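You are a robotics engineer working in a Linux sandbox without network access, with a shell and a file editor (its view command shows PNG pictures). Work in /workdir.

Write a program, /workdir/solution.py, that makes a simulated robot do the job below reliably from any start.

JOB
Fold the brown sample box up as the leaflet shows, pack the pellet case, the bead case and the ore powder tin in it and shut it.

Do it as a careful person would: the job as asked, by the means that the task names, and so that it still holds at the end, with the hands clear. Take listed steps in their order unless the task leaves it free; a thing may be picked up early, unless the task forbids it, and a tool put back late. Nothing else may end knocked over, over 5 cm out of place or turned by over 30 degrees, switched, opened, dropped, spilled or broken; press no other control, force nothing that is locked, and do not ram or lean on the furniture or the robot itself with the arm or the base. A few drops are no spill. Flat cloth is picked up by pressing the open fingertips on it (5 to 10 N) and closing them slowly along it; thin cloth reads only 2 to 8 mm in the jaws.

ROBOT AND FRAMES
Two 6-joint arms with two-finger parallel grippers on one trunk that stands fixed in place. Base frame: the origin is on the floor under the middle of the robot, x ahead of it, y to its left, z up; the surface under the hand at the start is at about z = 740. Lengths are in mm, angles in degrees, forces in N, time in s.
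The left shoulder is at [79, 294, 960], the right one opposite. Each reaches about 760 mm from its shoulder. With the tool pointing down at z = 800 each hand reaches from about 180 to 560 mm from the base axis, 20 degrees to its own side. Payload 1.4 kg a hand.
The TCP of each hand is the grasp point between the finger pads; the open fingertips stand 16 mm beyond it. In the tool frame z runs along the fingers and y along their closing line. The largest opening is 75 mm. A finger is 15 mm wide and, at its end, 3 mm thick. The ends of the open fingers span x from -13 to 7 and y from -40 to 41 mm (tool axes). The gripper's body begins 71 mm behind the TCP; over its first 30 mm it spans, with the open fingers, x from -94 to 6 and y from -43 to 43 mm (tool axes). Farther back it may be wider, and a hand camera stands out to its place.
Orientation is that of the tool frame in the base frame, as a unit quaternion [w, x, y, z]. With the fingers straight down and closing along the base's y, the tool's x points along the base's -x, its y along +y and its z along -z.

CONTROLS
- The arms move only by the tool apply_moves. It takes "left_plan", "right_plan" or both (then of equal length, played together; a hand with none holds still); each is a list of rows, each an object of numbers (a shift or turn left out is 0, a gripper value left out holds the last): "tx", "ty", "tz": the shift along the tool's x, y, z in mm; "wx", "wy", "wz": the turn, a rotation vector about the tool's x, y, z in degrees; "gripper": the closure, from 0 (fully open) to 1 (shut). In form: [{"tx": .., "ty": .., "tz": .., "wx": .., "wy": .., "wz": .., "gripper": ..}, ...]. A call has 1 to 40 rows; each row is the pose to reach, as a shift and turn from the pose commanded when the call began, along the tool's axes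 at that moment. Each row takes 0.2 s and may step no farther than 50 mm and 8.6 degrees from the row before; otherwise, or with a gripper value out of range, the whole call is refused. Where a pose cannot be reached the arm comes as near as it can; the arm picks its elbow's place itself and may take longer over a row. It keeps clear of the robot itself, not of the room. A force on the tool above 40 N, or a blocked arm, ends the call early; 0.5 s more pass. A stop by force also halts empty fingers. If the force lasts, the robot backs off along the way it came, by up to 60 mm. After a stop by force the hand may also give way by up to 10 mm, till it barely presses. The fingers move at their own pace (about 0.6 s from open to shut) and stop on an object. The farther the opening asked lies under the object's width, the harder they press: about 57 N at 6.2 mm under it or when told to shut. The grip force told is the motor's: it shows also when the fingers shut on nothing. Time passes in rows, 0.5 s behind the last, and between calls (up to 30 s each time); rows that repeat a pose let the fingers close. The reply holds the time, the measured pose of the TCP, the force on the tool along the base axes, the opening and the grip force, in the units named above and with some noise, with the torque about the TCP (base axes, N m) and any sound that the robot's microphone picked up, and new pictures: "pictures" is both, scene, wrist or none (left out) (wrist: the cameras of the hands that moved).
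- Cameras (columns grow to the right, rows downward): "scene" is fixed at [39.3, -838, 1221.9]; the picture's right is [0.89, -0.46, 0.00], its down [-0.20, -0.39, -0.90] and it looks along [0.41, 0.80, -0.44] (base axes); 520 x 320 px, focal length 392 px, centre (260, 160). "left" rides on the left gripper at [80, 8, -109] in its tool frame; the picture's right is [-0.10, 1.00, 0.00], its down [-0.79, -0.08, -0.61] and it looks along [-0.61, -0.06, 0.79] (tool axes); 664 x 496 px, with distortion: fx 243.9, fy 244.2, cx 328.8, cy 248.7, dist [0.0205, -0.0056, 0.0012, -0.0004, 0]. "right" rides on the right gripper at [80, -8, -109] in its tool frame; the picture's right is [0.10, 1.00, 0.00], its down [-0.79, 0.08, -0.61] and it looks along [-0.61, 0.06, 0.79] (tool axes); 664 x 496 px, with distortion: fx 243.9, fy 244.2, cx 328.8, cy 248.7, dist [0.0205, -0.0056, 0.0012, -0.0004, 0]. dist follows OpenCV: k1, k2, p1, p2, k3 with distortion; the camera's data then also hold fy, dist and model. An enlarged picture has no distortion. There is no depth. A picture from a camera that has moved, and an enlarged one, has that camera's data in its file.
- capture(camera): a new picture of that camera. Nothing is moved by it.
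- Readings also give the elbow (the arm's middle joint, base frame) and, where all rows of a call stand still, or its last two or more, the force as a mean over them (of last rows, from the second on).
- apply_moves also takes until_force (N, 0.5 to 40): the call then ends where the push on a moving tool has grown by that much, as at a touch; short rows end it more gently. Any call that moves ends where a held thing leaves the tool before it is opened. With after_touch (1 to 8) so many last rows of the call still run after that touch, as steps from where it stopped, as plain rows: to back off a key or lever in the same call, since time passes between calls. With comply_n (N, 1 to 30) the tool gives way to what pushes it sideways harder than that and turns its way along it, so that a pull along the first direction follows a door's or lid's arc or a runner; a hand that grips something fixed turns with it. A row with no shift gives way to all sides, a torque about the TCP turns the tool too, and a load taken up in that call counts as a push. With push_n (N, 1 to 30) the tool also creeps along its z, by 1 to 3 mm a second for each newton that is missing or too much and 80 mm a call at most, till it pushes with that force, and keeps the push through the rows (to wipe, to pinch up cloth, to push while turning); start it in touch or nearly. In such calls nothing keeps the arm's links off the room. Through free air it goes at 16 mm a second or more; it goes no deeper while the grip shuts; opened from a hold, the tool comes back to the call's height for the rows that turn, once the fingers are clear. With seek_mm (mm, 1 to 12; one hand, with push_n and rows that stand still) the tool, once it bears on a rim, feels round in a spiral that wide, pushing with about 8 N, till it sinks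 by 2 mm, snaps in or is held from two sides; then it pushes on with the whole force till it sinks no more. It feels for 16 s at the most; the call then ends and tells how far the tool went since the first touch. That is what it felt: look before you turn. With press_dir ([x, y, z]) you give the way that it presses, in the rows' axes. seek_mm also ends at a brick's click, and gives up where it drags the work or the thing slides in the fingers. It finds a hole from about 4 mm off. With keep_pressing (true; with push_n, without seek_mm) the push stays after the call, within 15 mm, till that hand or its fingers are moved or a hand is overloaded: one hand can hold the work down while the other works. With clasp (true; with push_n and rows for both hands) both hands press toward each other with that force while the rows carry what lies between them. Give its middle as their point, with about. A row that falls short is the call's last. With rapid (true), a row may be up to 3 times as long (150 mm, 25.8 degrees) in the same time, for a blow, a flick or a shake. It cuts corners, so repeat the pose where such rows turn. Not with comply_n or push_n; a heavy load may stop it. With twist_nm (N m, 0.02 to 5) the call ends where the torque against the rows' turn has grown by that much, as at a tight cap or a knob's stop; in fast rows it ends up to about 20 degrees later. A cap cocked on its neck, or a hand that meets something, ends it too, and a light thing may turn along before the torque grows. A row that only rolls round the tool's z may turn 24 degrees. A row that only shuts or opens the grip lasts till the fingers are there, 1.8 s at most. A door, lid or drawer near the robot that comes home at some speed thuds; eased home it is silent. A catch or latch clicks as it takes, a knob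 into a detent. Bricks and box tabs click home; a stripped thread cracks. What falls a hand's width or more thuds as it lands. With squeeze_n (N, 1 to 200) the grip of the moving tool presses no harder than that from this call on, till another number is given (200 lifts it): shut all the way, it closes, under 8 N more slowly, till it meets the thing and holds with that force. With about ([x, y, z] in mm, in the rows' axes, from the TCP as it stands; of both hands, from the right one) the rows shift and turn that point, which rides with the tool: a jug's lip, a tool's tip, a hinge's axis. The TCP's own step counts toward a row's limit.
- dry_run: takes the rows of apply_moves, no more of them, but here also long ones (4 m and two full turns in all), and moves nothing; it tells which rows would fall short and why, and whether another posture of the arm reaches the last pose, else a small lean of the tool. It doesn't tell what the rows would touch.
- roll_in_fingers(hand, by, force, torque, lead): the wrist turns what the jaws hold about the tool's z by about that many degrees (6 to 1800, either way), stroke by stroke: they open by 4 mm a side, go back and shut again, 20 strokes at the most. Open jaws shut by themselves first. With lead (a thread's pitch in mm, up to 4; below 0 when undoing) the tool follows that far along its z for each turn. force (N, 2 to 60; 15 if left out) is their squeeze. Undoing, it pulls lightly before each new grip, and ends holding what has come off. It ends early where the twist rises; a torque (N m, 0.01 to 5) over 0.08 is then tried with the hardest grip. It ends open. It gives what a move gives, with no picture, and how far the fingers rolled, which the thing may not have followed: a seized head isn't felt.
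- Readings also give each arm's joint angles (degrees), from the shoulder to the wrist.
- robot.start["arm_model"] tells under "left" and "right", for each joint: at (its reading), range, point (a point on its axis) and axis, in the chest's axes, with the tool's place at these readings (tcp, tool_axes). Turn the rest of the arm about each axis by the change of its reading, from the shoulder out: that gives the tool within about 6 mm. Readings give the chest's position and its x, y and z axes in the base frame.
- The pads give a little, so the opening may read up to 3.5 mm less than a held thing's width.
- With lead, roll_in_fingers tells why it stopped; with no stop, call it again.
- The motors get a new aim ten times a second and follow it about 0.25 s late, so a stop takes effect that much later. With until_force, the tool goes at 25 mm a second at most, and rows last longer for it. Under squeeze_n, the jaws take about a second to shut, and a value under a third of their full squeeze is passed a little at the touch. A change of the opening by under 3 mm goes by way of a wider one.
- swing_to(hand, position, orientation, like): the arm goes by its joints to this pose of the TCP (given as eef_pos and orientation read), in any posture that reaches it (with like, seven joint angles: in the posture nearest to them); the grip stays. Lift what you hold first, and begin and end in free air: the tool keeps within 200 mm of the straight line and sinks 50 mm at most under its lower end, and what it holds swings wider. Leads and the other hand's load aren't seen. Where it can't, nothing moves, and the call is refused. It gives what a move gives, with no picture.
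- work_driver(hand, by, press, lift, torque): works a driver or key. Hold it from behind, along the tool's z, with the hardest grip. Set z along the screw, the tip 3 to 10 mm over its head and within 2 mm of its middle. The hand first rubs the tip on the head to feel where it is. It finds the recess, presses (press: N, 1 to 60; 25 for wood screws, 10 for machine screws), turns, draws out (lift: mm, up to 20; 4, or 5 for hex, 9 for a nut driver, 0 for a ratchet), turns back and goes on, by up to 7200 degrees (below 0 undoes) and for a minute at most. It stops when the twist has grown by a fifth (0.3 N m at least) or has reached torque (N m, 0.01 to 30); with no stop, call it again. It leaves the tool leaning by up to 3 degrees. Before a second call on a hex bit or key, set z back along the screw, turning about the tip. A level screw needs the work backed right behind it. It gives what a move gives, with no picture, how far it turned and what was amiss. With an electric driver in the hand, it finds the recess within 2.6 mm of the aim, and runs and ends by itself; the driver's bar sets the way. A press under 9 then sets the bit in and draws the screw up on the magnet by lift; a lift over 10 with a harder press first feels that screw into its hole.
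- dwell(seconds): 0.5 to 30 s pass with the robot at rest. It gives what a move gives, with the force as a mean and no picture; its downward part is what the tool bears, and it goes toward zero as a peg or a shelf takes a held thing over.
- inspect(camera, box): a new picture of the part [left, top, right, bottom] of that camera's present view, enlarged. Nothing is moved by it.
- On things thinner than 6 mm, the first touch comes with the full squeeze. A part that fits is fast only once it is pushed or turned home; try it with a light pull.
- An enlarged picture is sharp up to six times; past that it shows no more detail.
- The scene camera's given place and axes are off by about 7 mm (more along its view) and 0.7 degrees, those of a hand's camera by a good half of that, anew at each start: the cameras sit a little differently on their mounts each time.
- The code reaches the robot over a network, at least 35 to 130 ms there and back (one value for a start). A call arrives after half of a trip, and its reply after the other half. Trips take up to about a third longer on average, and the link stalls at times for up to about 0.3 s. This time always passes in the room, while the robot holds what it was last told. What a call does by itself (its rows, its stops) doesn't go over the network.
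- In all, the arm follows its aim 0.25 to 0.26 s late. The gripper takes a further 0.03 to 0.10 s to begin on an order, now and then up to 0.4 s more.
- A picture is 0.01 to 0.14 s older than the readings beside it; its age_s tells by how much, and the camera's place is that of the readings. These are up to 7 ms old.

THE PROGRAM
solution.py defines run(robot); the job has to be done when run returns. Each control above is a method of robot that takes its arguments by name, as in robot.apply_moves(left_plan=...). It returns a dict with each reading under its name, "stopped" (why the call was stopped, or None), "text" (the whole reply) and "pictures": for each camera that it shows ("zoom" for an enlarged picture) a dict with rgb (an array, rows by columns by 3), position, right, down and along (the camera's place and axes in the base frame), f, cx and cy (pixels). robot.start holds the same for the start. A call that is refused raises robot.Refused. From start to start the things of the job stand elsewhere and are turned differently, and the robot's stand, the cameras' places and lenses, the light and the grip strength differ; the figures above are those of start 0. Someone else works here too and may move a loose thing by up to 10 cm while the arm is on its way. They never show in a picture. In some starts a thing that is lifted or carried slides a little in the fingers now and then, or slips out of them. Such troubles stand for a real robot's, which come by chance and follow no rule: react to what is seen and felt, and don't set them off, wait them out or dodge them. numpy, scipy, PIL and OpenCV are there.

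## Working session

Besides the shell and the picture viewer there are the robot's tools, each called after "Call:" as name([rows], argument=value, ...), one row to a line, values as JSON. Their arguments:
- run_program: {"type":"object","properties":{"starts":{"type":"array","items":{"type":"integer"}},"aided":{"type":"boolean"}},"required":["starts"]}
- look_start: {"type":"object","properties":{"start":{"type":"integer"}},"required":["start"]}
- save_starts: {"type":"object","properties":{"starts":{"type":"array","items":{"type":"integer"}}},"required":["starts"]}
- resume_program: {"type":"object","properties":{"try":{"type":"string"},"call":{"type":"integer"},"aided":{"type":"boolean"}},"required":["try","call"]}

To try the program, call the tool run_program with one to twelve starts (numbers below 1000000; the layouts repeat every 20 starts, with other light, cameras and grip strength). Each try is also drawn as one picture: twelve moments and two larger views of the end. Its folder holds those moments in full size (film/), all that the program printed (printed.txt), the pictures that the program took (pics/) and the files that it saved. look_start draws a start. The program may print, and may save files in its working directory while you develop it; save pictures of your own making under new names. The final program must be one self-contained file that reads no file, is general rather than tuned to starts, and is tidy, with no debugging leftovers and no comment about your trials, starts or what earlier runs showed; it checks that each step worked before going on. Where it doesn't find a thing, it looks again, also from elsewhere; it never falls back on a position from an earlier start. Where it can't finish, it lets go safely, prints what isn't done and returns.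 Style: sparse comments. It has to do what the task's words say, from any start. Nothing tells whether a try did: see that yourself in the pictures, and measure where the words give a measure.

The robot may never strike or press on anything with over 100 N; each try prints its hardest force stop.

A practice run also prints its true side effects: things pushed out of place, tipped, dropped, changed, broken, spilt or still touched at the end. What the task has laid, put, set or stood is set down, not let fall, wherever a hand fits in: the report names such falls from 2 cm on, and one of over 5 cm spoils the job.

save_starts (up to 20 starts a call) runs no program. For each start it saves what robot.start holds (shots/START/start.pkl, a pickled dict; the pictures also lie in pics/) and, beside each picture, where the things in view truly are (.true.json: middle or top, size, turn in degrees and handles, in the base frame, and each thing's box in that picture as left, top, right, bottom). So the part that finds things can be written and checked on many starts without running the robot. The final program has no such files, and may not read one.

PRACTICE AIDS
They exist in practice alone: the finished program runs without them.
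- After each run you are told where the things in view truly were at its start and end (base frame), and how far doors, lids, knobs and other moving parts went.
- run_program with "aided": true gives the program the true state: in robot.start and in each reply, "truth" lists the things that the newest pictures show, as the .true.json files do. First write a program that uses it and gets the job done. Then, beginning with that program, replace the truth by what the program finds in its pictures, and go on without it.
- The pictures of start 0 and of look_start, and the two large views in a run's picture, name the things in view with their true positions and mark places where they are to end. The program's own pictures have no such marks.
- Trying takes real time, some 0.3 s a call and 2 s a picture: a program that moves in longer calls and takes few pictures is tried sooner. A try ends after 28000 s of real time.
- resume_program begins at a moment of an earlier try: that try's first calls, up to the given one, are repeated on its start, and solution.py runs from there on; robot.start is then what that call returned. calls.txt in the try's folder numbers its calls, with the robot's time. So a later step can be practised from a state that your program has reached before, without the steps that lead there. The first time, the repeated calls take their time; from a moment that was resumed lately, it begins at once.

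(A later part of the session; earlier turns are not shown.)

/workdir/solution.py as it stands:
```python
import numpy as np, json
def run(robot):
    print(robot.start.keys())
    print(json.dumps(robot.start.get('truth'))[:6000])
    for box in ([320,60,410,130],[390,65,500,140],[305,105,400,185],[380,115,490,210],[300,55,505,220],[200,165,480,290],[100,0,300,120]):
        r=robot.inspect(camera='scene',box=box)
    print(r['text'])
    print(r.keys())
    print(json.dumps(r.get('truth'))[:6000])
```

Call:
run_program(starts=[11], aided=true)

```text
start 11: the program ran to its end; ended at 1 s after 7 calls; force stops 0; side effects: none; picture: runs/002_start11/film.png
truly, at the start (base frame, mm): brown sample box middle [459.0, -218.0, 741.0], turned 171.0 degrees; pellet case middle [523.0, 84.0, 749.0], turned 148.0 degrees; brown sample box inside top [458.0, -220.0, 743.0], turned 171.0 degrees; bead case middle [426.0, 79.0, 749.0], turned 69.0 degrees; ore powder tin middle [346.0, 37.0, 749.0], turned -6.0 degrees; brown sample box right side middle [349.0, -202.0, 741.0], turned to -0.0 degrees (shut 90.0, open 0.0); brown sample box right back ear middle [332.0, -316.0, 741.0], turned to 0.0 degrees (shut 90.0, open 0.0); brown sample box right front ear middle [367.0, -88.0, 741.0], turned to -0.0 degrees (shut 90.0, open 0.0); brown sample box inner wall middle [485.0, -45.0, 741.0], turned to -0.0 degrees (shut 90.0, open 0.0); brown sample box back wall middle [441.0, -333.0, 741.0], turned to -0.0 degrees (shut 90.0, open 0.0); brown sample box wall top middle [480.0, -74.0, 741.0], turned to -0.0 degrees (shut 90.0, open 0.0); brown sample box front wall middle [476.0, -104.0, 741.0], turned to -0.0 degrees (shut 90.0, open 0.0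); brown sample box right lid wing middle [325.0, -431.0, 741.0], turned to 0.0 degrees (shut 90.0, open 0.0); brown sample box lid middle [425.0, -442.0, 741.0], turned to -0.0 degrees (shut 90.0, open 0.0); brown sample box left side middle [568.0, -235.0, 741.0], turned to -0.0 degrees (shut 90.0, open 0.0); brown sample box left back ear middle [551.0, -349.0, 741.0], turned to 0.0 degrees (shut 90.0, open 0.0)
truly, at the end (base frame, mm): brown sample box middle [459.0, -218.0, 741.0], turned 171.0 degrees; pellet case middle [523.0, 84.0, 749.0], turned 148.0 degrees; brown sample box inside top [458.0, -220.0, 743.0], turned 171.0 degrees; bead case middle [426.0, 79.0, 749.0], turned 69.0 degrees; ore powder tin middle [346.0, 37.0, 749.0], turned -6.0 degrees; brown sample box right side middle [349.0, -202.0, 741.0], turned to -0.0 degrees (shut 90.0, open 0.0); brown sample box right back ear middle [332.0, -316.0, 741.0], turned to 0.0 degrees (shut 90.0, open 0.0); brown sample box right front ear middle [367.0, -88.0, 741.0], turned to -0.0 degrees (shut 90.0, open 0.0); brown sample box inner wall middle [485.0, -45.0, 741.0], turned to -0.0 degrees (shut 90.0, open 0.0); brown sample box back wall middle [441.0, -333.0, 741.0], turned to -0.0 degrees (shut 90.0, open 0.0); brown sample box wall top middle [480.0, -74.0, 741.0], turned to -0.0 degrees (shut 90.0, open 0.0); brown sample box front wall middle [476.0, -104.0, 741.0], turned to -0.0 degrees (shut 90.0, open 0.0); brown sample box right lid wing middle [325.0, -431.0, 741.0], turned to 0.0 degrees (shut 90.0, open 0.0); brown sample box lid middle [425.0, -442.0, 741.0], turned to -0.0 degrees (shut 90.0, open 0.0); brown sample box left side middle [568.0, -235.0, 741.0], turned to -0.0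 degrees (shut 90.0, open 0.0); brown sample box left back ear middle [551.0, -349.0, 741.0], turned to 0.0 degrees (shut 90.0, open 0.0)
truly, parts that move: brown sample box right side turns from 90 (shut) to 0 (open) degrees: -0 at the start, -0 to -0 on the way, -0 at the end; brown sample box right back ear turns from 90 (shut) to 0 (open) degrees: 0 at the start, 0 to 0 on the way, 0 at the end; brown sample box right front ear turns from 90 (shut) to 0 (open) degrees: -0 at the start, -0 to -0 on the way, -0 at the end; brown sample box inner wall turns from 90 (shut) to 0 (open) degrees: -0 at the start, -0 to -0 on the way, -0 at the end; brown sample box back wall turns from 90 (shut) to 0 (open) degrees: -0 at the start, -0 to -0 on the way, -0 at the end; brown sample box wall top turns from 90 (shut) to 0 (open) degrees: -0 at the start, -0 to -0 on the way, -0 at the end; brown sample box front wall turns from 90 (shut) to 0 (open) degrees: -0 at the start, -0 to -0 on the way, -0 at the end; brown sample box right lid wing turns from 90 (shut) to 0 (open) degrees: 0 at the start, 0 to 0 on the way, 0 at the end
 "yaw": 69.0, "tilt": 0, "foot_top_z": [740.0, 758.0]}, {"name": "ore powder tin", "centre": [346.0, 37.0, 749.0], "size": [51.0, 51.0, 18.0], "yaw": -6.0, "tilt": 0, "foot_top_z": [740.0, 758.0]}, {"name": "brown sample box right side", "centre": [349.0, -202.0, 741.0], "moves": "turns", "axis": [0.15, 0.99, 0.0], "pivot": [376.0, -206.0, 741.0], "now": -0.0, "shut_open": [90.0, 0.0]}, {"name": "brown sample box right back ear", "centre": [332.0, -316.0, 741.0], "handles": [[333.0, -339.0, 741.0]], "moves": "turns", "axis": [-0.99, 0.15, 0.0], "pivot": [336.0, -286.0, 741.0], "now": 0.0, "shut_open": [90.0, 0.0]}, {"name": "brown sample box right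 front ear", "centre": [367.0, -88.0, 741.0], "handles": [[374.0, -66.0, 741.0]], "moves": "turns", "axis": [0.99, -0.15, 0.0], "pivot": [361.0, -117.0, 741.0], "now": -0.0, "shut_open": [90.0, 0.0]}, {"name": "brown sample box inner wall", "centre": [485.0, -45.0, 741.0], "handles": [[488.0, -27.0, 741.0]], "moves": "turns", "axis": [0.99, -0.15, 0.0], "pivot": [481.0, -71.0, 741.0], "now": -0.0, "shut_open": [90.0, 0.0]}, {"name": "brown sample box back wall", "centre": [441.0, -333.0, 741.0], "moves": "turns", "axis": [-0.99, 0.15, 0.0], "pivot": [445.0, -307.0, 741.0], "now": -0.0, "shut_open": [90.0, 0.0]}, {"name": "brown sample box wall top", "centre": [480.0, -74.0, 741.0], "moves": "turns", "axis": [0.99, -0.15, 0.0], "pivot": [480.0, -78.0, 741.0], "now": -0.0, "shut_open": [90.0, 0.0]}, {"name": "brown sample box front wall", "centre": [476.0, -104.0, 741.0], "moves": "turns", "axis": [0.99, -0.15, 0.0], "pivot": [472.0, -130.0, 741.0], "now": -0.0, "shut_open": [90.0, 0.0]}, {"name": "brown sample box right lid wing", "centre": [325.0, -431.0, 741.0], "handles": [[307.0, -440.0, 741.0]], "moves": "turns", "axis": [0.15, 0.99, 0.0], "pivot": [346.0, -430.0, 741.0], "now": 0.0, "shut_open": [90.0, 0.0]}, {"name": "brown sample box lid", "centre": [425.0, -442.0, 741.0], "moves": "turns", "axis": [-0.99, 0.15, 0.0], "pivot": [437.0, -359.0, 741.0], "now": -0.0, "shut_open": [90.0, 0.0]}, {"name": "brown sample box left side", "centre": [568.0, -235.0, 741.0], "moves": "turns", "axis": [-0.15, -0.99, 0.0], "pivot": [542.0, -231.0, 741.0], "now": -0.0, "shut_open": [90.0, 0.0]}, {"name": "brown sample box left back ear", "centre": [551.0, -349.0, 741.0], "handles": [[537.0, -370.0, 741.0]], "moves": "turns", "axis": [-0.99, 0.15, 0.0], "pivot": [556.0, -320.0, 741.0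], "now": 0.0, "shut_open": [90.0, 0.0]}]
```

```bash
cd /workdir; ls -R runs/002_start11; cat runs/002_start11/calls.txt; python3 -c "
from PIL import Image
import glob
for f in sorted(glob.glob('runs/002_start11/pics/*.png')): print(f,Image.open(f).size)"; cat runs/002_start11/pics/001*.json
```

```text
runs/002_start11:
calls.txt
film
film.png
pics
printed.txt
solution.py

runs/002_start11/film:
00_0s.png
01_0s.png
02_0s.png
03_0s.png
04_0s.png
05_0s.png
06_1s.png
07_1s.png
08_1s.png
09_1s.png
10_1s.png
11_1s.png

runs/002_start11/pics:
000_left.json
000_left.png
000_right.json
000_right.png
000_scene.json
000_scene.png
001_zoom.json
001_zoom.png
002_zoom.json
002_zoom.png
003_zoom.json
003_zoom.png
004_zoom.json
004_zoom.png
005_zoom.json
005_zoom.png
006_zoom.json
006_zoom.png
007_zoom.json
007_zoom.png
1 0.1 s inspect
2 0.2 s inspect
3 0.3 s inspect
4 0.4 s inspect
5 0.5 s inspect
6 0.6 s inspect
7 0.7 s inspect
runs/002_start11/pics/000_left.png (664, 496)
runs/002_start11/pics/000_right.png (664, 496)
runs/002_start11/pics/000_scene.png (520, 320)
runs/002_start11/pics/001_zoom.png (520, 320)
runs/002_start11/pics/002_zoom.png (520, 320)
runs/002_start11/pics/003_zoom.png (520, 320)
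runs/002_start11/pics/004_zoom.png (520, 320)
runs/002_start11/pics/005_zoom.png (520, 320)
runs/002_start11/pics/006_zoom.png (520, 320)
runs/002_start11/pics/007_zoom.png (520, 320)
{"position": [-249.0, -814.5, 1091.8], "right": [0.7086, -0.7056, 0.0], "down": [-0.1893, -0.1901, -0.9633], "along": [0.6797, 0.6827, -0.2683], "f": 2009.6, "cx": -220.0, "cy": 457.1, "age_s": 0.105}
```

```bash
cd /workdir; mkdir -p tools; cat > tools/mont.py <<'E'
import sys
from PIL import Image, ImageDraw
out=sys.argv[1]; cols=int(sys.argv[2]); fs=sys.argv[3:]
ims=[Image.open(f).convert('RGB') for f in fs]
w=max(i.size[0] for i in ims); h=max(i.size[1] for i in ims)
rows=(len(ims)+cols-1)//cols
W=Image.new('RGB',(w*cols,h*rows))
for k,(i,f) in enumerate(zip(ims,fs)):
    ImageDraw.Draw(i).text((3,3),'/'.join(f.split('/')[-3:]),fill=(255,255,0))
    W.paste(i,((k%cols)*w,(k//cols)*h))
W.save(out)
E
python3 tools/mont.py pics/m.png 3 runs/002_start11/pics/00[1-7]_zoom.png
```

```text
(no output)
```

View /workdir/pics/m.png

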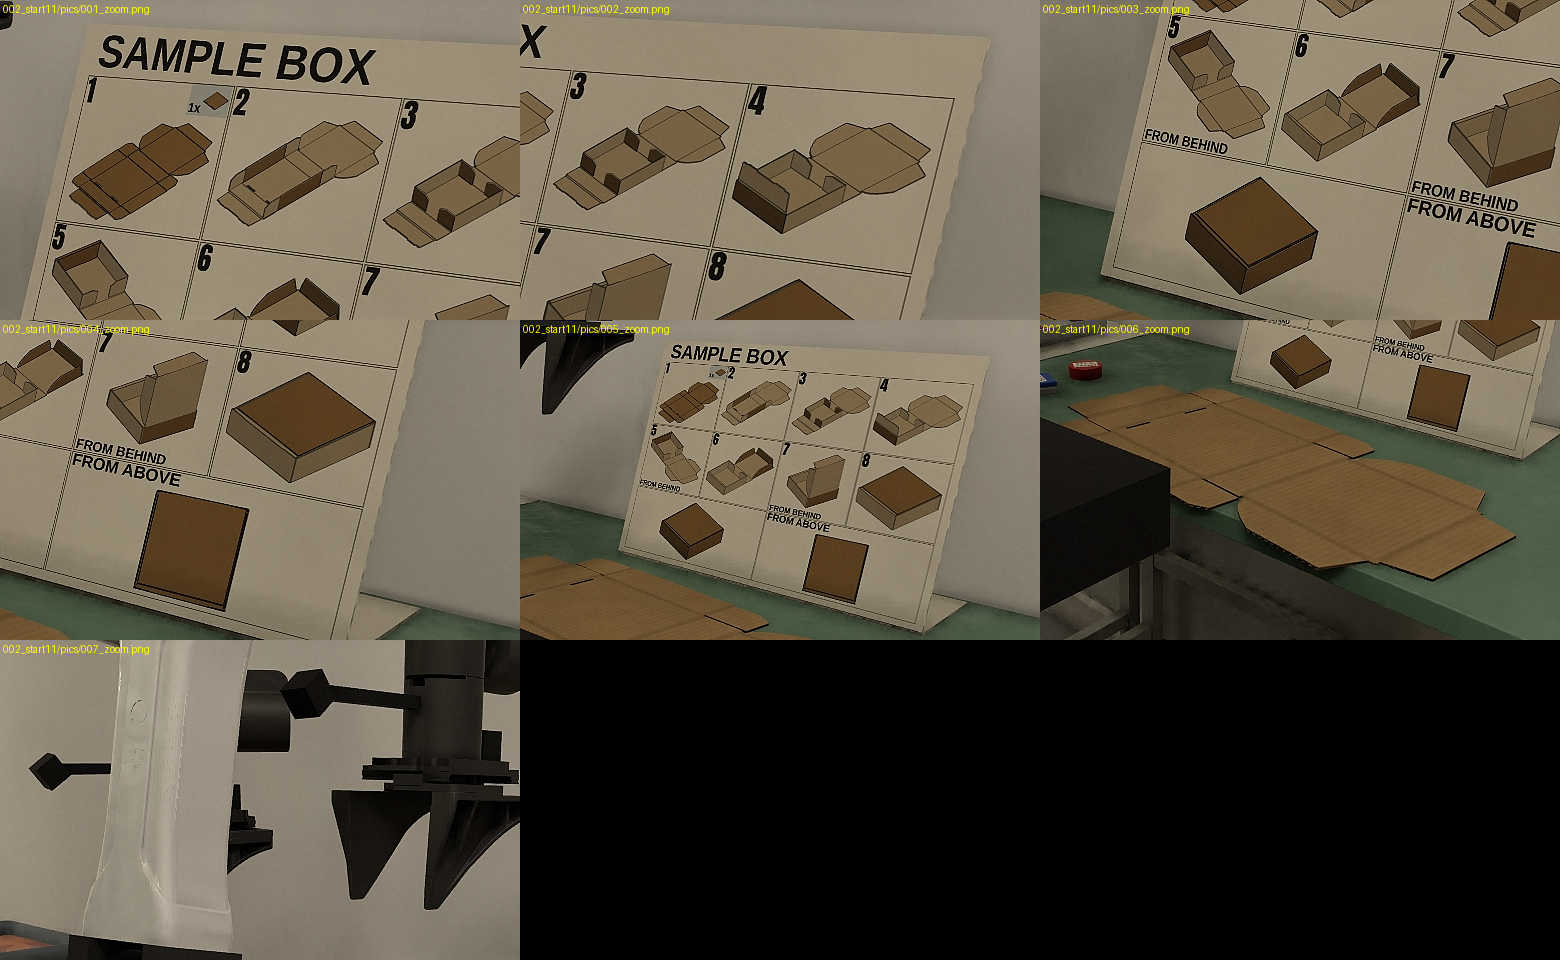

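View /workdir/runs/002_start11/film.png

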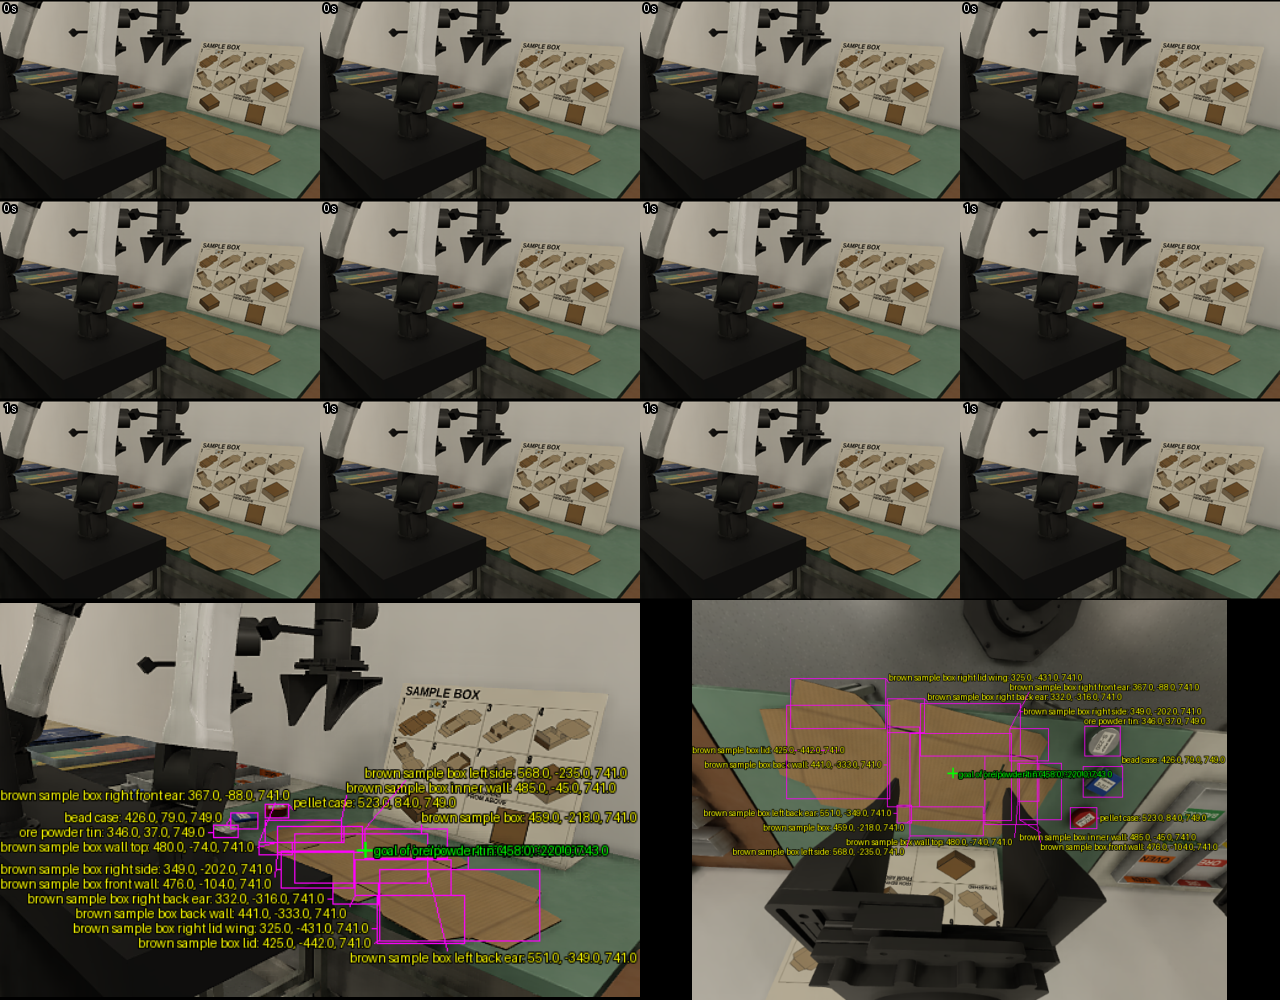

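```bash
cd /workdir; python3 tools/mont.py pics/m.png 3 shots/{4,6,13}/pics/000_right.png shots/{4,6,13}/pics/000_left.png; head -c 1500 runs/002_start11/printed.txt | head -1; grep -v '^\[' runs/002_start11/printed.txt | cut -c1-400; python3 -c "
import json
for s in [1,6,7,9,13,16]:
    th={}
    for c in ['scene','right','left']:
        d=json.load(open(f'shots/{s}/pics/000_{c}.true.json'))
        for t in d['things']: th[t['name']]=t
    print(s,th['sample box leaflet'],th['brown sample box']['centre'],th['brown sample box']['yaw'])
"
```

```text
dict_keys(['stopped', 'text', 'time_s', 'left_eef_pos', 'left_orientation', 'left_ft_force', 'left_moment', 'left_width', 'left_grasp_force', 'left_joint angles', 'left_elbow', 'right_eef_pos', 'right_orientation', 'right_ft_force', 'right_moment', 'right_width', 'right_grasp_force', 'right_joint angles', 'right_elbow', 'chest position', 'chest axes', 'truth', 'pictures', 'arm_model'])
dict_keys(['stopped', 'text', 'time_s', 'left_eef_pos', 'left_orientation', 'left_ft_force', 'left_moment', 'left_width', 'left_grasp_force', 'left_joint angles', 'left_elbow', 'right_eef_pos', 'right_orientation', 'right_ft_force', 'right_moment', 'right_width', 'right_grasp_force', 'right_joint angles', 'right_elbow', 'chest position', 'chest axes', 'truth', 'pictures', 'arm_model'])
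2.60 times; it has an f, cx and cy of its own
dict_keys(['stopped', 'text', '2.60 times; it has an f, cx and cy of its own', 'truth', 'pictures'])
1 {'name': 'sample box leaflet', 'centre': [577.0, -130.0, 885.0], 'size': [420.0, 136.0, 290.0], 'yaw': -90.0, 'tilt': 0, 'foot_top_z': [740.0, 1030.0], 'box': [-14, 265, 308, 480]} [354.0, -124.0, 741.0] 173.0
6 {'name': 'sample box leaflet', 'centre': [577.0, -130.0, 885.0], 'size': [420.0, 136.0, 290.0], 'yaw': -90.0, 'tilt': 0, 'foot_top_z': [740.0, 1030.0], 'box': [-14, 268, 278, 506]} [279.0, -68.0, 741.0] -175.0
7 {'name': 'sample box leaflet', 'centre': [625.0, -278.0, 885.0], 'size': [420.0, 136.0, 290.0], 'yaw': -89.0, 'tilt': 0, 'foot_top_z': [740.0, 1030.0], 'box': [-14, 295, 277, 506]} [357.0, -219.0, 741.0] -175.0
9 {'name': 'sample box leaflet', 'centre': [613.0, -235.0, 885.0], 'size': [420.0, 136.0, 290.0], 'yaw': -87.0, 'tilt': 0, 'foot_top_z': [740.0, 1030.0], 'box': [-14, 285, 283, 506]} [405.0, -250.0, 741.0] -177.0
13 {'name': 'sample box leaflet', 'centre': [576.0, -230.0, 885.0], 'size': [420.0, 136.0, 290.0], 'yaw': -90.0, 'tilt': 0, 'foot_top_z': [740.0, 1030.0], 'box': [21, 266, 317, 477]} [319.0, -229.0, 741.0] 160.0
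16 {'name': 'sample box leaflet', 'centre': [576.0, -230.0, 885.0], 'size': [420.0, 136.0, 290.0], 'yaw': -90.0, 'tilt': 0, 'foot_top_z': [740.0, 1030.0], 'box': [-14, 253, 301, 506]} [345.0, -245.0, 741.0] 163.0
```

View /workdir/pics/m.png

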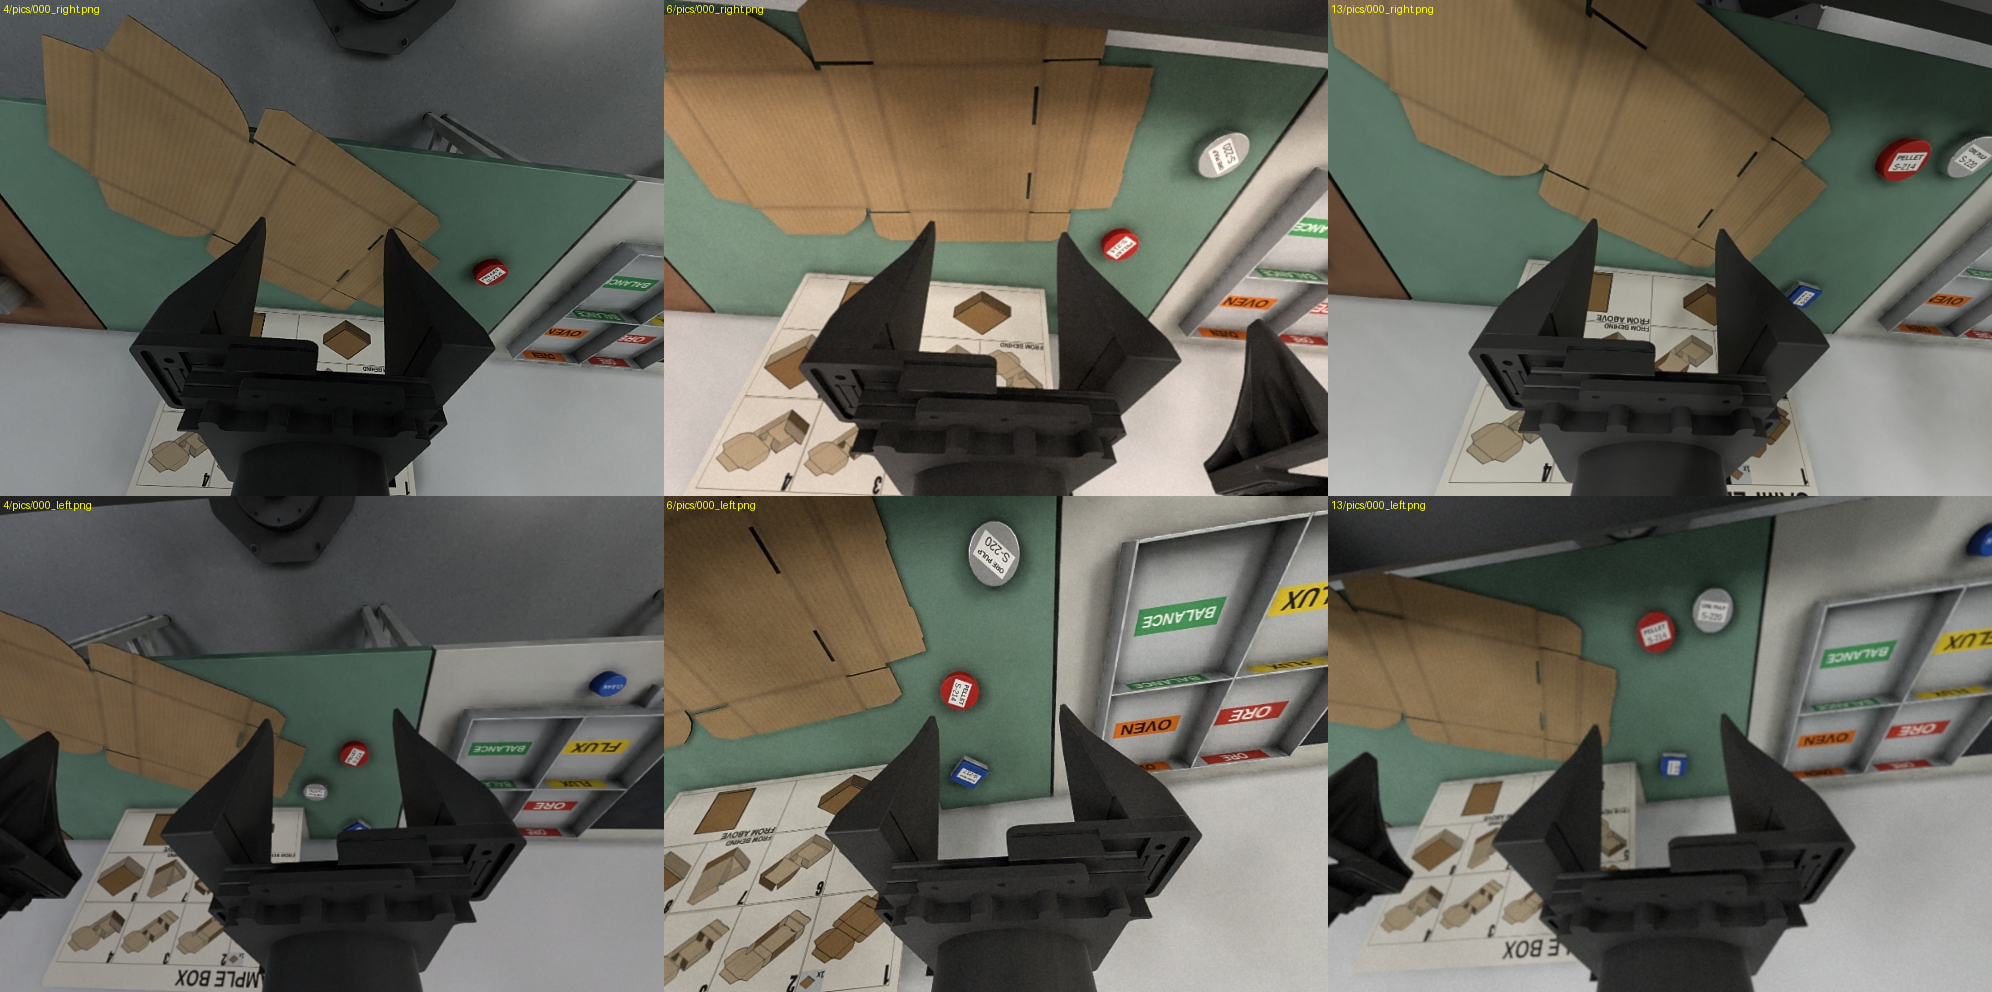

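```bash
mkdir -p /workdir/src && cd /workdir
cat > src/a_geom.py <<'E'
import numpy as np
import cv2
from scipy.spatial.transform import Rotation
from scipy.optimize import least_squares
from scipy import ndimage

HANDS = ("left", "right")
X, Y, Z = np.eye(3)


def vec(*values):
    return np.array(values, float)


def unit(v):
    v = np.asarray(v, float)
    return v / np.linalg.norm(v)


def turn(vector):
    return cv2.Rodrigues(np.asarray(vector, float))[0]


def about(axis, degrees):
    return turn(unit(axis) * np.radians(degrees))


def turn_of(R):
    return Rotation.from_matrix(R).as_rotvec()


def pose(R=np.eye(3), p=(0, 0, 0)):
    T = np.eye(4)
    T[:3, :3], T[:3, 3] = R, p
    return T


def inverse(T):
    return pose(T[:3, :3].T, -T[:3, :3].T @ T[:3, 3])


def apply(T, points):
    return np.asarray(points, float) @ T[:3, :3].T + T[:3, 3]


def hinge(point, axis, degrees):
    R = about(axis, degrees)
    return pose(R, np.asarray(point, float) - R @ point)


def blend(A, B, s):
    R = A[:3, :3] @ turn(s * turn_of(A[:3, :3].T @ B[:3, :3]))
    return pose(R, A[:3, 3] + s * (B[:3, 3] - A[:3, 3]))


def apart(A, B):
    return np.linalg.norm(A[:3, 3] - B[:3, 3]), np.degrees(np.linalg.norm(turn_of(A[:3, :3].T @ B[:3, :3])))


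def read_pose(reply, hand):
    w, x, y, z = reply[hand + "_orientation"]
    return pose(Rotation.from_quat([x, y, z, w]).as_matrix(), reply[hand + "_eef_pos"])


def read_joints(reply, hand):
    return np.delete(np.array(reply[hand + "_joint angles"], float), 2)


class Chain:
    """Kinematics of one arm; joint angles in degrees."""

    def __init__(self, start, hand):
        model = start["arm_model"][hand]
        chest = np.array(start["chest position"], float)
        self.at, self.limits, self.points, self.axes = (
            np.delete(np.array(model[key], float), 2, axis=0) for key in ("at", "range", "point", "axis"))
        self.points += chest
        self.axes /= np.linalg.norm(self.axes, axis=1)[:, None]
        self.tool = pose(Rotation.from_matrix(np.array(model["tool_axes"]).T).as_matrix(), model["tcp"] + chest)

    def forward(self, q):
        R, p = np.eye(3), np.zeros(3)
        points, axes = np.empty((6, 3)), np.empty((6, 3))
        for i, angle in enumerate(np.radians(q - self.at)):
            points[i], axes[i] = R @ self.points[i] + p, R @ self.axes[i]
            R = R @ turn(self.axes[i] * angle)
            p = points[i] - R @ self.points[i]
        return pose(R, p) @ self.tool, points, axes

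    def jacobian(self, q):
        T, points, axes = self.forward(q)
        return T, np.vstack([np.cross(axes, T[:3, 3] - points).T, axes.T])

    def solve(self, goal, q):
        q, weight = np.array(q, float), vec(1, 1, 1, 200, 200, 200)
        for _ in range(40):
            T, J = self.jacobian(q)
            miss = weight * np.r_[goal[:3, 3] - T[:3, 3], turn_of(goal[:3, :3] @ T[:3, :3].T)]
            if np.linalg.norm(miss) < 0.02:
                break
            J = J * weight[:, None]
            step = np.degrees(np.linalg.solve(J.T @ J + 25 * np.eye(6), J.T @ miss))
            q = np.clip(q + step * min(1, 25 / np.abs(step).max()), *self.limits.T)
        return q, np.linalg.norm(miss)
E
cat > tools/t1.py <<'E'
exec(open('src/a_geom.py').read())
import pickle
S=[pickle.load(open(f'shots/{s}/start.pkl','rb')) for s in range(20)]
np.set_printoptions(precision=2,suppress=True,linewidth=200)
for h in HANDS:
    c=Chain(S[0],h)
    for s in S[:8]:
        T=c.forward(read_joints(s,h))[0]; R=read_pose(s,h)
        c2=Chain(s,h)
        T2,pts,ax=c2.forward(vec(0,0,90,90,90,0))
        print(h,T[:3,3]-R[:3,3],np.degrees(turn_of(T[:3,:3]@R[:3,:3].T)), '|', T2[:3,3], np.degrees(turn_of(T2[:3,:3]@np.diag([-1,1,-1]))), read_joints(s,h)-c2.at)
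    print(pts,ax)
for s in S[:6]:
    for h in HANDS:
        p=s['pictures'][h]; C=pose(np.c_[p['right'],p['down'],p['along']],p['position'])
        M=inverse(read_pose(s,h))@C
        M2=inverse(Chain(s,h).tool)@C
        print(h,M[:3,3],np.degrees(turn_of(M[:3,:3])),M2[:3,3],np.degrees(turn_of(M2[:3,:3])),p['f'],p['fy'],p['cx'],p['cy'],p['dist']*100)
E
python3 tools/t1.py
```

```text
left [ 0.26  0.16 -0.41] [ 0.   -0.12  0.13] | [ 280.98  299.75 1043.59] [ 0.   -0.01  0.  ] [-0.05  0.04 -0.03 -0.03  0.04  0.03]
left [ 0.15 -0.06  0.1 ] [-0.06 -0.04  0.02] | [ 281.05  299.93 1043.77] [-0.    0.01 -0.  ] [ 0.01  0.   -0.02  0.01  0.03  0.02]
left [-0.31  0.11  0.13] [ 0.06 -0.07 -0.03] | [ 281.01  299.94 1043.72] [ 0.    0.   -0.01] [ 0.   -0.03 -0.03 -0.01  0.05 -0.04]
left [ 0.02  0.18 -0.06] [-0.01  0.04 -0.04] | [ 281.12  299.88 1043.67] [-0.    0.01  0.  ] [-0.02  0.   -0.01 -0.01  0.03 -0.04]
left [-0.43 -0.39  0.06] [ 0.01 -0.02  0.02] | [ 280.78  300.02 1043.51] [ 0.   -0.    0.01] [ 0.04 -0.04  0.01  0.04 -0.02  0.04]
left [ 0.27 -0.13  0.04] [-0.02 -0.04  0.03] | [ 280.92  300.24 1043.73] [-0. -0.  0.] [-0.02 -0.03 -0.01 -0.05  0.   -0.04]
left [-0.34 -0.16 -0.01] [ 0.06  0.03 -0.1 ] | [ 281.05  299.93 1043.82] [ 0.01  0.01 -0.  ] [ 0.04 -0.02  0.03  0.04  0.   -0.05]
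left [-0.17 -0.24 -0.03] [0.05 0.02 0.03] | [ 280.88  300.03 1043.58] [ 0.  0. -0.] [ 0.03  0.   -0.01  0.02  0.01  0.05]
[[  59.9   300.    919.  ]
 [  79.93  300.    959.9 ]
 [  79.92  299.96 1223.86]
 [ 324.97  299.93 1283.86]
 [ 364.42  299.91 1209.82]
 [ 324.93  300.04 1174.55]] [[ 0.  0. -1.]
 [ 0.  1.  0.]
 [ 0.  1. -0.]
 [ 0.  1. -0.]
 [ 1. -0. -0.]
 [ 0. -0.  1.]]
right [ 0.14 -0.22 -0.47] [-0.04  0.06 -0.02] | [ 281.03 -300.17 1043.63] [-0. -0. -0.] [-0.03  0.03  0.03  0.01  0.01  0.02]
right [ 0.1  -0.   -0.01] [ 0.1  -0.07 -0.03] | [ 281.07 -300.17 1043.76] [-0. -0. -0.] [ 0.   -0.04  0.02 -0.01 -0.01  0.03]
right [-0.08 -0.26 -0.72] [-0.02  0.    0.  ] | [ 280.95 -299.98 1043.75] [ 0. -0.  0.] [ 0.02  0.03  0.04 -0.02  0.05  0.03]
right [ 0.18 -0.39  0.2 ] [-0.02  0.04 -0.03] | [ 281.1  -300.1  1043.71] [-0.   -0.01  0.  ] [-0.03 -0.02 -0.01  0.04 -0.02  0.04]
right [-0.02  0.31  0.03] [ 0.1  -0.07  0.07] | [ 280.71 -299.95 1043.55] [0.   0.   0.01] [ 0.05 -0.03 -0.02 -0.01 -0.05  0.  ]
right [ 0.02 -0.27 -0.07] [ 0.02  0.02 -0.05] | [ 280.94 -299.8  1043.67] [-0.   -0.01 -0.  ] [-0.01 -0.03  0.02  0.   -0.01 -0.02]
right [-0.22 -0.02 -0.37] [ 0.05  0.03 -0.04] | [ 281.13 -300.08 1043.81] [ 0.   -0.    0.01] [ 0.01  0.03  0.01  0.   -0.03 -0.01]
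right [-0.14 -0.09 -0.12] [ 0.08  0.04 -0.01] | [ 280.88 -299.95 1043.64] [0.   0.   0.01] [-0.01 -0.02  0.04  0.03 -0.02 -0.03]
[[  59.9  -300.    919.  ]
 [  79.86 -299.99  959.9 ]
 [  79.87 -300.   1223.91]
 [ 324.87 -299.95 1283.89]
 [ 364.41 -299.97 1209.87]
 [ 324.89 -299.94 1174.58]] [[ 0.  0.  1.]
 [-0.  1.  0.]
 [-0.  1.  0.]
 [-0.  1. -0.]
 [-1. -0. -0.]
 [-0.  0. -1.]]
left [  80.29    8.01 -109.09] [-28.5  -31.46  91.67] [  80.02    8.12 -109.52] [-28.44 -31.39  91.75] 243.9 244.2 328.8 248.7 [ 2.05 -0.56  0.12 -0.04  0.  ]
right [  79.96   -7.66 -109.47] [-30.58 -27.73  81.07] [  80.1    -7.57 -109.65] [-30.57 -27.77  81.09] 243.9 244.2 328.8 248.7 [ 2.05 -0.56  0.12 -0.04  0.  ]
left [  79.84    8.15 -109.43] [-28.33 -31.46  91.83] [  80.02    7.91 -109.25] [-28.38 -31.39  91.86] 243.9 244.2 328.8 248.7 [ 2.05 -0.56  0.12 -0.04  0.  ]
right [  80.25   -7.92 -109.69] [-30.61 -27.71  81.22] [  80.36   -7.78 -109.77] [-30.51 -27.73  81.21] 243.9 244.2 328.8 248.7 [ 2.05 -0.56  0.12 -0.04  0.  ]
left [  80.3     7.86 -109.32] [-28.5  -31.47  91.73] [  79.94    7.72 -109.36] [-28.5  -31.43  91.75] 243.9 244.2 328.8 248.7 [ 2.05 -0.56  0.12 -0.04  0.  ]
right [  80.3    -8.29 -109.31] [-30.67 -27.74  81.07] [  80.17   -8.17 -109.64] [-30.61 -27.77  81.07] 243.9 244.2 328.8 248.7 [ 2.05 -0.56  0.12 -0.04  0.  ]
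left [  80.14    8.15 -109.43] [-28.27 -31.28  91.78] [  80.3     7.95 -109.32] [-28.37 -31.31  91.76] 243.9 244.2 328.8 248.7 [ 2.05 -0.56  0.12 -0.04  0.  ]
right [  80.23   -8.   -109.77] [-30.48 -27.66  81.06] [  80.56   -7.78 -109.65] [-30.5  -27.67  81.11] 243.9 244.2 328.8 248.7 [ 2.05 -0.56  0.12 -0.04  0.  ]
left [  80.25    7.56 -109.44] [-28.54 -31.41  91.72] [  79.89    7.63 -109.69] [-28.49 -31.4   91.74] 243.9 244.2 328.8 248.7 [ 2.05 -0.56  0.12 -0.04  0.  ]
right [  79.95   -7.92 -109.69] [-30.65 -27.75  81.03] [  79.68   -7.93 -110.06] [-30.59 -27.75  81.06] 243.9 244.2 328.8 248.7 [ 2.05 -0.56  0.12 -0.04  0.  ]
left [  79.62    7.91 -109.43] [-28.39 -31.41  91.74] [  79.61    7.69 -109.35] [-28.42 -31.47  91.78] 243.9 244.2 328.8 248.7 [ 2.05 -0.56  0.12 -0.04  0.  ]
right [  80.01   -7.63 -109.63] [-30.5  -27.8   81.14] [  80.05   -7.88 -109.7 ] [-30.51 -27.81  81.08] 243.9 244.2 328.8 248.7 [ 2.05 -0.56  0.12 -0.04  0.  ]
```

```bash
cd /workdir && mkdir -p exp && cat > exp/base0.py <<'E'

import pickle, json, time
np.set_printoptions(precision=1, suppress=True, linewidth=200)
DOWN = np.diag([-1.0, 1.0, -1.0])

def aim(yaw=0, tilt=0, toward=0):
    """fingers down, turned by yaw, then leaning so that they point toward the given heading"""
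    d = vec(np.cos(np.radians(toward)), np.sin(np.radians(toward)), 0)
    return about(np.cross(-Z, d), tilt) @ about(Z, yaw) @ DOWN

class Bot:
    def __init__(self, robot):
        self.robot = robot
        self.last = robot.start
        self.chain = {h: Chain(robot.start, h) for h in HANDS}
        self.cmd = {h: read_pose(robot.start, h) for h in HANDS}
        self.grip = {h: 0.0 for h in HANDS}
        self.log = []
    def keep(self, r, tag=''):
        if 'left_eef_pos' in r: self.last = r
        self.log.append(dict(tag=tag, cmd=dict(self.cmd), r=dict(r), last={k: v for k, v in self.last.items() if k != 'pictures'}))
        return r
    def swing(self, h, T):
        x, y, z, w = Rotation.from_matrix(T[:3, :3]).as_quat()
        r = self.robot.swing_to(hand=h, position=T[:3, 3].tolist(), orientation=[w, x, y, z])
        self.cmd[h] = T
        return self.keep(r, 'swing')
    def go(self, step=25, deg=6, hold=0, grip=None, tag='', **kw):
        paths = {h: kw.pop(h) for h in HANDS if h in kw}
        paths = {h: (p if isinstance(p, list) else [p]) for h, p in paths.items()}
        n = max(len(p) for p in paths.values())
        rows = {h: [] for h in paths}
        prev = {h: self.cmd[h] for h in paths}
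        for k in range(n):
            tg = {h: p[min(k, len(p) - 1)] for h, p in paths.items()}
            m = max(int(np.ceil(max(apart(prev[h], tg[h])[0] / step, apart(prev[h], tg[h])[1] / deg, 1))) for h in paths)
            for h in paths:
                rows[h] += [blend(prev[h], tg[h], (i + 1) / m) for i in range(m)]
            prev = tg
        for h in rows: rows[h] += [rows[h][-1]] * hold
        n = len(next(iter(rows.values())))
        pics = kw.pop('pictures', None)
        for a in range(0, n, 40):
            plans = {}
            for h in rows:
                if grip is not None: self.grip[h] = grip[h] if isinstance(grip, dict) else grip
                plan = []
                for T in rows[h][a:a + 40]:
                    D = inverse(self.cmd[h]) @ T
                    plan.append(dict(zip(('tx', 'ty', 'tz', 'wx', 'wy', 'wz', 'gripper'), map(float, (*D[:3, 3], *np.degrees(turn_of(D[:3, :3])), self.grip[h])))))
                plans[h + '_plan'] = plan
            extra = dict(pictures=pics) if pics and a + 40 >= n else {}
            r = self.robot.apply_moves(**plans, **kw, **extra)
            for h in rows: self.cmd[h] = rows[h][a:a + 40][-1]
            self.keep(r, tag)
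            if r['stopped']: break
        for h in rows: self.show(h, tag)
        other = [l for l in r['text'].split('\n') if not l.startswith(('left_', 'right_', 'chest', 'time_s'))]
        if other or r['stopped']: print('    >>', r['stopped'], other)
        return r
    def show(self, h, tag=''):
        r = self.last; T = read_pose(r, h)
        print(f'#{len(self.log)}', tag, h[0], 't', r['time_s'], 'p', T[:3, 3], 'err', T[:3, 3] - self.cmd[h][:3, 3], np.degrees(turn_of(T[:3, :3] @ self.cmd[h][:3, :3].T)), 'F', r[h + '_ft_force'], 'w', r[h + '_width'], 'q', read_joints(r, h))
    def save(self):
        pickle.dump(self.log, open('log.pkl', 'wb'))

def truth(r):
    t = r['truth']
    t = t['things'] if isinstance(t, dict) else t
    return {x['name'].replace('brown sample box ', '').replace('brown sample ', ''): x for x in t}

def box_frame(r):
    b = truth(r)['box']
    return pose(about(Z, b['yaw'] + 180), (b['centre'][0], b['centre'][1], 740))

def angles(r):
    t = truth(r)
    b = t.get('box', {})
    print('    box', b.get('centre'), b.get('yaw'), b.get('tilt'), {k: v['now'] for k, v in t.items() if 'now' in v and abs(v['now']) > 0.5})
E
cat > exp/e1.py <<'E'
def run(robot):
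    b = Bot(robot)
    b.keep(robot.start, 'start')
    B = box_frame(robot.start)
    t0=time.time()
    for h in HANDS:
        b.go(**{h: b.cmd[h]}, tag='still')
    b.go(left=pose(aim(0), (300, 350, 1000)))
    rng = np.random.default_rng(0)
    for h, lst in (('right', [((360,-100,950),40,0,0),((340,-100,860),40,0,0),((340,-250,900),10,0,0),((340,-330,860),0,0,0),((380,-250,880),80,0,0),((380,-100,880),110,0,0),((380,-100,880),-40,0,0),((380,-250,880),-80,0,0),((380,-150,830),30,25,30),((380,-200,830),20,25,110),((380,-200,830),20,25,-70),((380,-100,790),30,0,0),((250,-400,1000),0,0,0)]),
                   ('left', [((340,0,950),-45,0,0),((340,-30,860),-50,0,0),((340,-80,860),0,0,0),((380,0,880),-90,0,0),((380,-30,880),-130,0,0),((380,-80,880),40,0,0),((380,-100,830),-50,25,-50),((380,-50,830),-50,25,-140),((380,-50,830),-50,25,40),((380,-50,790),-50,0,0)])):
        for p, yaw, tilt, tw in lst:
            T = pose(aim(yaw, tilt, tw), p)
            q, e = b.chain[h].solve(T, read_joints(b.last, h))
            if e > 1: print('unreach', p, q, e); continue
            r = b.go(**{h: T}, step=40, deg=8, hold=1, pictures='both', tag=h)
            print('   dq', read_joints(r, h) - q)
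    print(r['text'])
    print(time.time()-t0)
    b.save()
E
cat src/a_geom.py exp/base0.py exp/e1.py > solution.py
```

```text
(no output)
```

Call:
run_program(starts=[0], aided=true)

```text
start 0: the program ran to its end; ended at 53 s after 25 calls; force stops 0; side effects: none; picture: runs/003_start0/film.png
truly, at the start (base frame, mm): brown sample box middle [387.0, -86.0, 741.0], turned -175.0 degrees; pellet case middle [370.0, 231.0, 749.0], turned 29.0 degrees; brown sample box inside top [387.0, -88.0, 743.0], turned -175.0 degrees; bead case middle [542.0, 243.0, 749.0], turned -145.0 degrees; ore powder tin middle [607.0, 152.0, 749.0], turned -128.0 degrees; brown sample box inner wall middle [371.0, 88.0, 741.0], turned to -0.0 degrees (shut 90.0, open 0.0); brown sample box right side middle [277.0, -96.0, 741.0], turned to -0.0 degrees (shut 90.0, open 0.0); brown sample box right front ear middle [266.0, 18.0, 741.0], turned to -0.0 degrees (shut 90.0, open 0.0); brown sample box wall top middle [374.0, 59.0, 741.0], turned to -0.0 degrees (shut 90.0, open 0.0); brown sample box front wall middle [376.0, 29.0, 741.0], turned to -0.0 degrees (shut 90.0, open 0.0); brown sample box right back ear middle [288.0, -211.0, 741.0], turned to 0.0 degrees (shut 90.0, open 0.0); brown sample box left front ear middle [486.0, 39.0, 741.0], turned to -0.0 degrees (shut 90.0, open 0.0); brown sample box back wall middle [398.0, -201.0, 741.0], turned to -0.0 degrees (shut 90.0, open 0.0); brown sample box left side middle [497.0, -76.0, 741.0], turned to -0.0 degrees (shut 90.0, open 0.0); brown sample box right lid wing middle [308.0, -324.0, 741.0], turned to 0.0 degrees (shut 90.0, open 0.0); brown sample box left back ear middle [508.0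, -190.0, 741.0], turned to 0.0 degrees (shut 90.0, open 0.0)
truly, at the end (base frame, mm): brown sample box middle [387.0, -86.0, 741.0], turned -175.0 degrees; pellet case middle [370.0, 231.0, 749.0], turned 29.0 degrees; brown sample box inside top [387.0, -88.0, 743.0], turned -175.0 degrees; ore powder tin middle [607.0, 152.0, 749.0], turned -128.0 degrees; brown sample box front wall middle [376.0, 29.0, 741.0], turned to -0.0 degrees (shut 90.0, open 0.0); brown sample box left side middle [497.0, -76.0, 741.0], turned to -0.0 degrees (shut 90.0, open 0.0); brown sample box wall top middle [374.0, 59.0, 741.0], turned to -0.0 degrees (shut 90.0, open 0.0); brown sample box left front ear middle [486.0, 39.0, 741.0], turned to -0.0 degrees (shut 90.0, open 0.0); brown sample box right side middle [277.0, -96.0, 741.0], turned to -0.0 degrees (shut 90.0, open 0.0); brown sample box inner wall middle [371.0, 88.0, 741.0], turned to -0.0 degrees (shut 90.0, open 0.0); brown sample box back wall middle [398.0, -201.0, 741.0], turned to -0.0 degrees (shut 90.0, open 0.0); brown sample box right front ear middle [266.0, 18.0, 741.0], turned to -0.0 degrees (shut 90.0, open 0.0); brown sample box left back ear middle [508.0, -190.0, 741.0], turned to 0.0 degrees (shut 90.0, open 0.0); brown sample box right back ear middle [288.0, -211.0, 741.0], turned to 0.0 degrees (shut 90.0, open 0.0); sample box leaflet middle [627.0, -130.0, 885.0], turned -90.0 degrees; brown sample box lid middle [408.0, -311.0, 741.0], turned to 0.0 degrees (shut 90.0, open 0.0)
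truly, parts that move: brown sample box inner wall turns from 90 (shut) to 0 (open) degrees: -0 at the start, -0 to -0 on the way, -0 at the end; brown sample box right side turns from 90 (shut) to 0 (open) degrees: -0 at the start, -0 to -0 on the way, -0 at the end; brown sample box right front ear turns from 90 (shut) to 0 (open) degrees: -0 at the start, -0 to -0 on the way, -0 at the end; brown sample box wall top turns from 90 (shut) to 0 (open) degrees: -0 at the start, -0 to -0 on the way, -0 at the end; brown sample box front wall turns from 90 (shut) to 0 (open) degrees: -0 at the start, -0 to -0 on the way, -0 at the end; brown sample box right back ear turns from 90 (shut) to 0 (open) degrees: 0 at the start, 0 to 0 on the way, 0 at the end; brown sample box left front ear turns from 90 (shut) to 0 (open) degrees: -0 at the start, -0 to -0 on the way, -0 at the end; brown sample box back wall turns from 90 (shut) to 0 (open) degrees: -0 at the start, -0 to -0 on the way, -0 at the end
5  2.5 -6.2] [0.6 0.4 0.8] F [2.1, -2.9, 0.1] w 74.9 q [ 50.8  48.6  59.8  72.3  90.1 -78.4]
    >> None ["left joints allow a turn about the tool's z of: [30.0, -200.0]"]
   dq [-0.4  1.1 -0.6  0.2  0.1  0.4]
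#23 left l t 46.4 p [378.5 -48.4 886.4] err [-1.5 31.6  6.4] [   0.3   -1.2 -116.7] F [1.9, -3.2, 0.3] w 74.9 q [ 50.   66.   23.9  89.   90.1 -26.7]
    >> None ['left hand out of reach, approached as far as the arm can: row 8 (row 8: joint 4 at its end (1 is at the shoulder); short by 3.0 mm and 8.0 degrees)', "left joints allow a turn about the tool's z of: [90.0, -10.0]"]
   dq [   5.2    6.3  -14.     6.6    0.1 -111.5]
#24 left l t 49.4 p [362.9 -39.5 837.9] err [-17.1  60.5   7.9] [   2.7   -0.5 -111. ] F [-0.8, 1.6, 0.7] w 74.9 q [  45.6   52.5   60.4   77.5   69.6 -117.2]
    >> None ['left hand out of reach, approached as far as the arm can: row 12 (row 12: joint 6 at its end (1 is at the shoulder); short by 3.0 mm and 5.0 degrees)', "left joints allow a turn about the tool's z of: [0.0, -50.0]"]
   dq [  -5.8    6.4  -15.    43.9  -21.  -118.5]
unreach (380, -50, 830) [ 40.1  81.4   9.8  88.   65.4 -10.9] 3.894188983940858
#25 left l t 51.2 p [409.1 -54.1 825.1] err [29.1 -4.1 -4.9] [   1.4    1.4 -111.1] F [2.5, -0.8, 0.2] w 74.9 q [  47.2   35.6   99.    23.5   81.3 -112.4]
    >> None ["left joints allow a turn about the tool's z of: [0.0, -240.0]"]
   dq [  -8.3  -36.7   70.9  -58.7  -33.6 -118.5]
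#26 left l t 52.8 p [410.4 -54.8 796.1] err [30.4 -4.8  6.1] [   1.6   -0.3 -111.4] F [-0.5, -0.5, 0.6] w 74.9 q [  50.5   55.8   64.8   59.    91.3 -110.8]
    >> None ["left joints allow a turn about the tool's z of: [0.0, -70.0]"]
   dq [   2.7  -13.5   25.   -12.     1.3 -108.5]
time_s: 52.8
left_eef_pos: [410.4, -54.8, 796.1]
left_orientation: [-0.003, 0.987, 0.162, 0.012]
left_ft_force: [-0.5, -0.5, 0.6]
left_moment: [0.01, 0.03, 0.0]
left_width: 74.9
left_grasp_force: 0.0
left_joint angles: [50.5, 55.8, 0.0, 64.8, 59.0, 91.3, -110.8]
left_elbow: [212.1, 116.1, 1108.0]
right_eef_pos: [252.7, -398.9, 998.0]
right_orientation: [-0.006, 0.001, 1.0, -0.002]
right_ft_force: [0.6, 1.0, -1.8]
right_moment: [-0.1, -0.05, -0.01]
right_width: 74.9
right_grasp_force: 0.0
right_joint angles: [-22.4, -2.8, 0.0, 103.4, 80.0, 90.4, -22.3]
right_elbow: [66.0, -303.0, 1224.0]
left joints allow a turn about the tool's z of: [0.0, -70.0]
chest position: [-0.0, -0.2, 959.9]
chest axes: [[1.0, 0.0, 0.0], [0.0, 1.0, 0.0], [0.0, 0.0, 1.0]]
107.85891461372375
```

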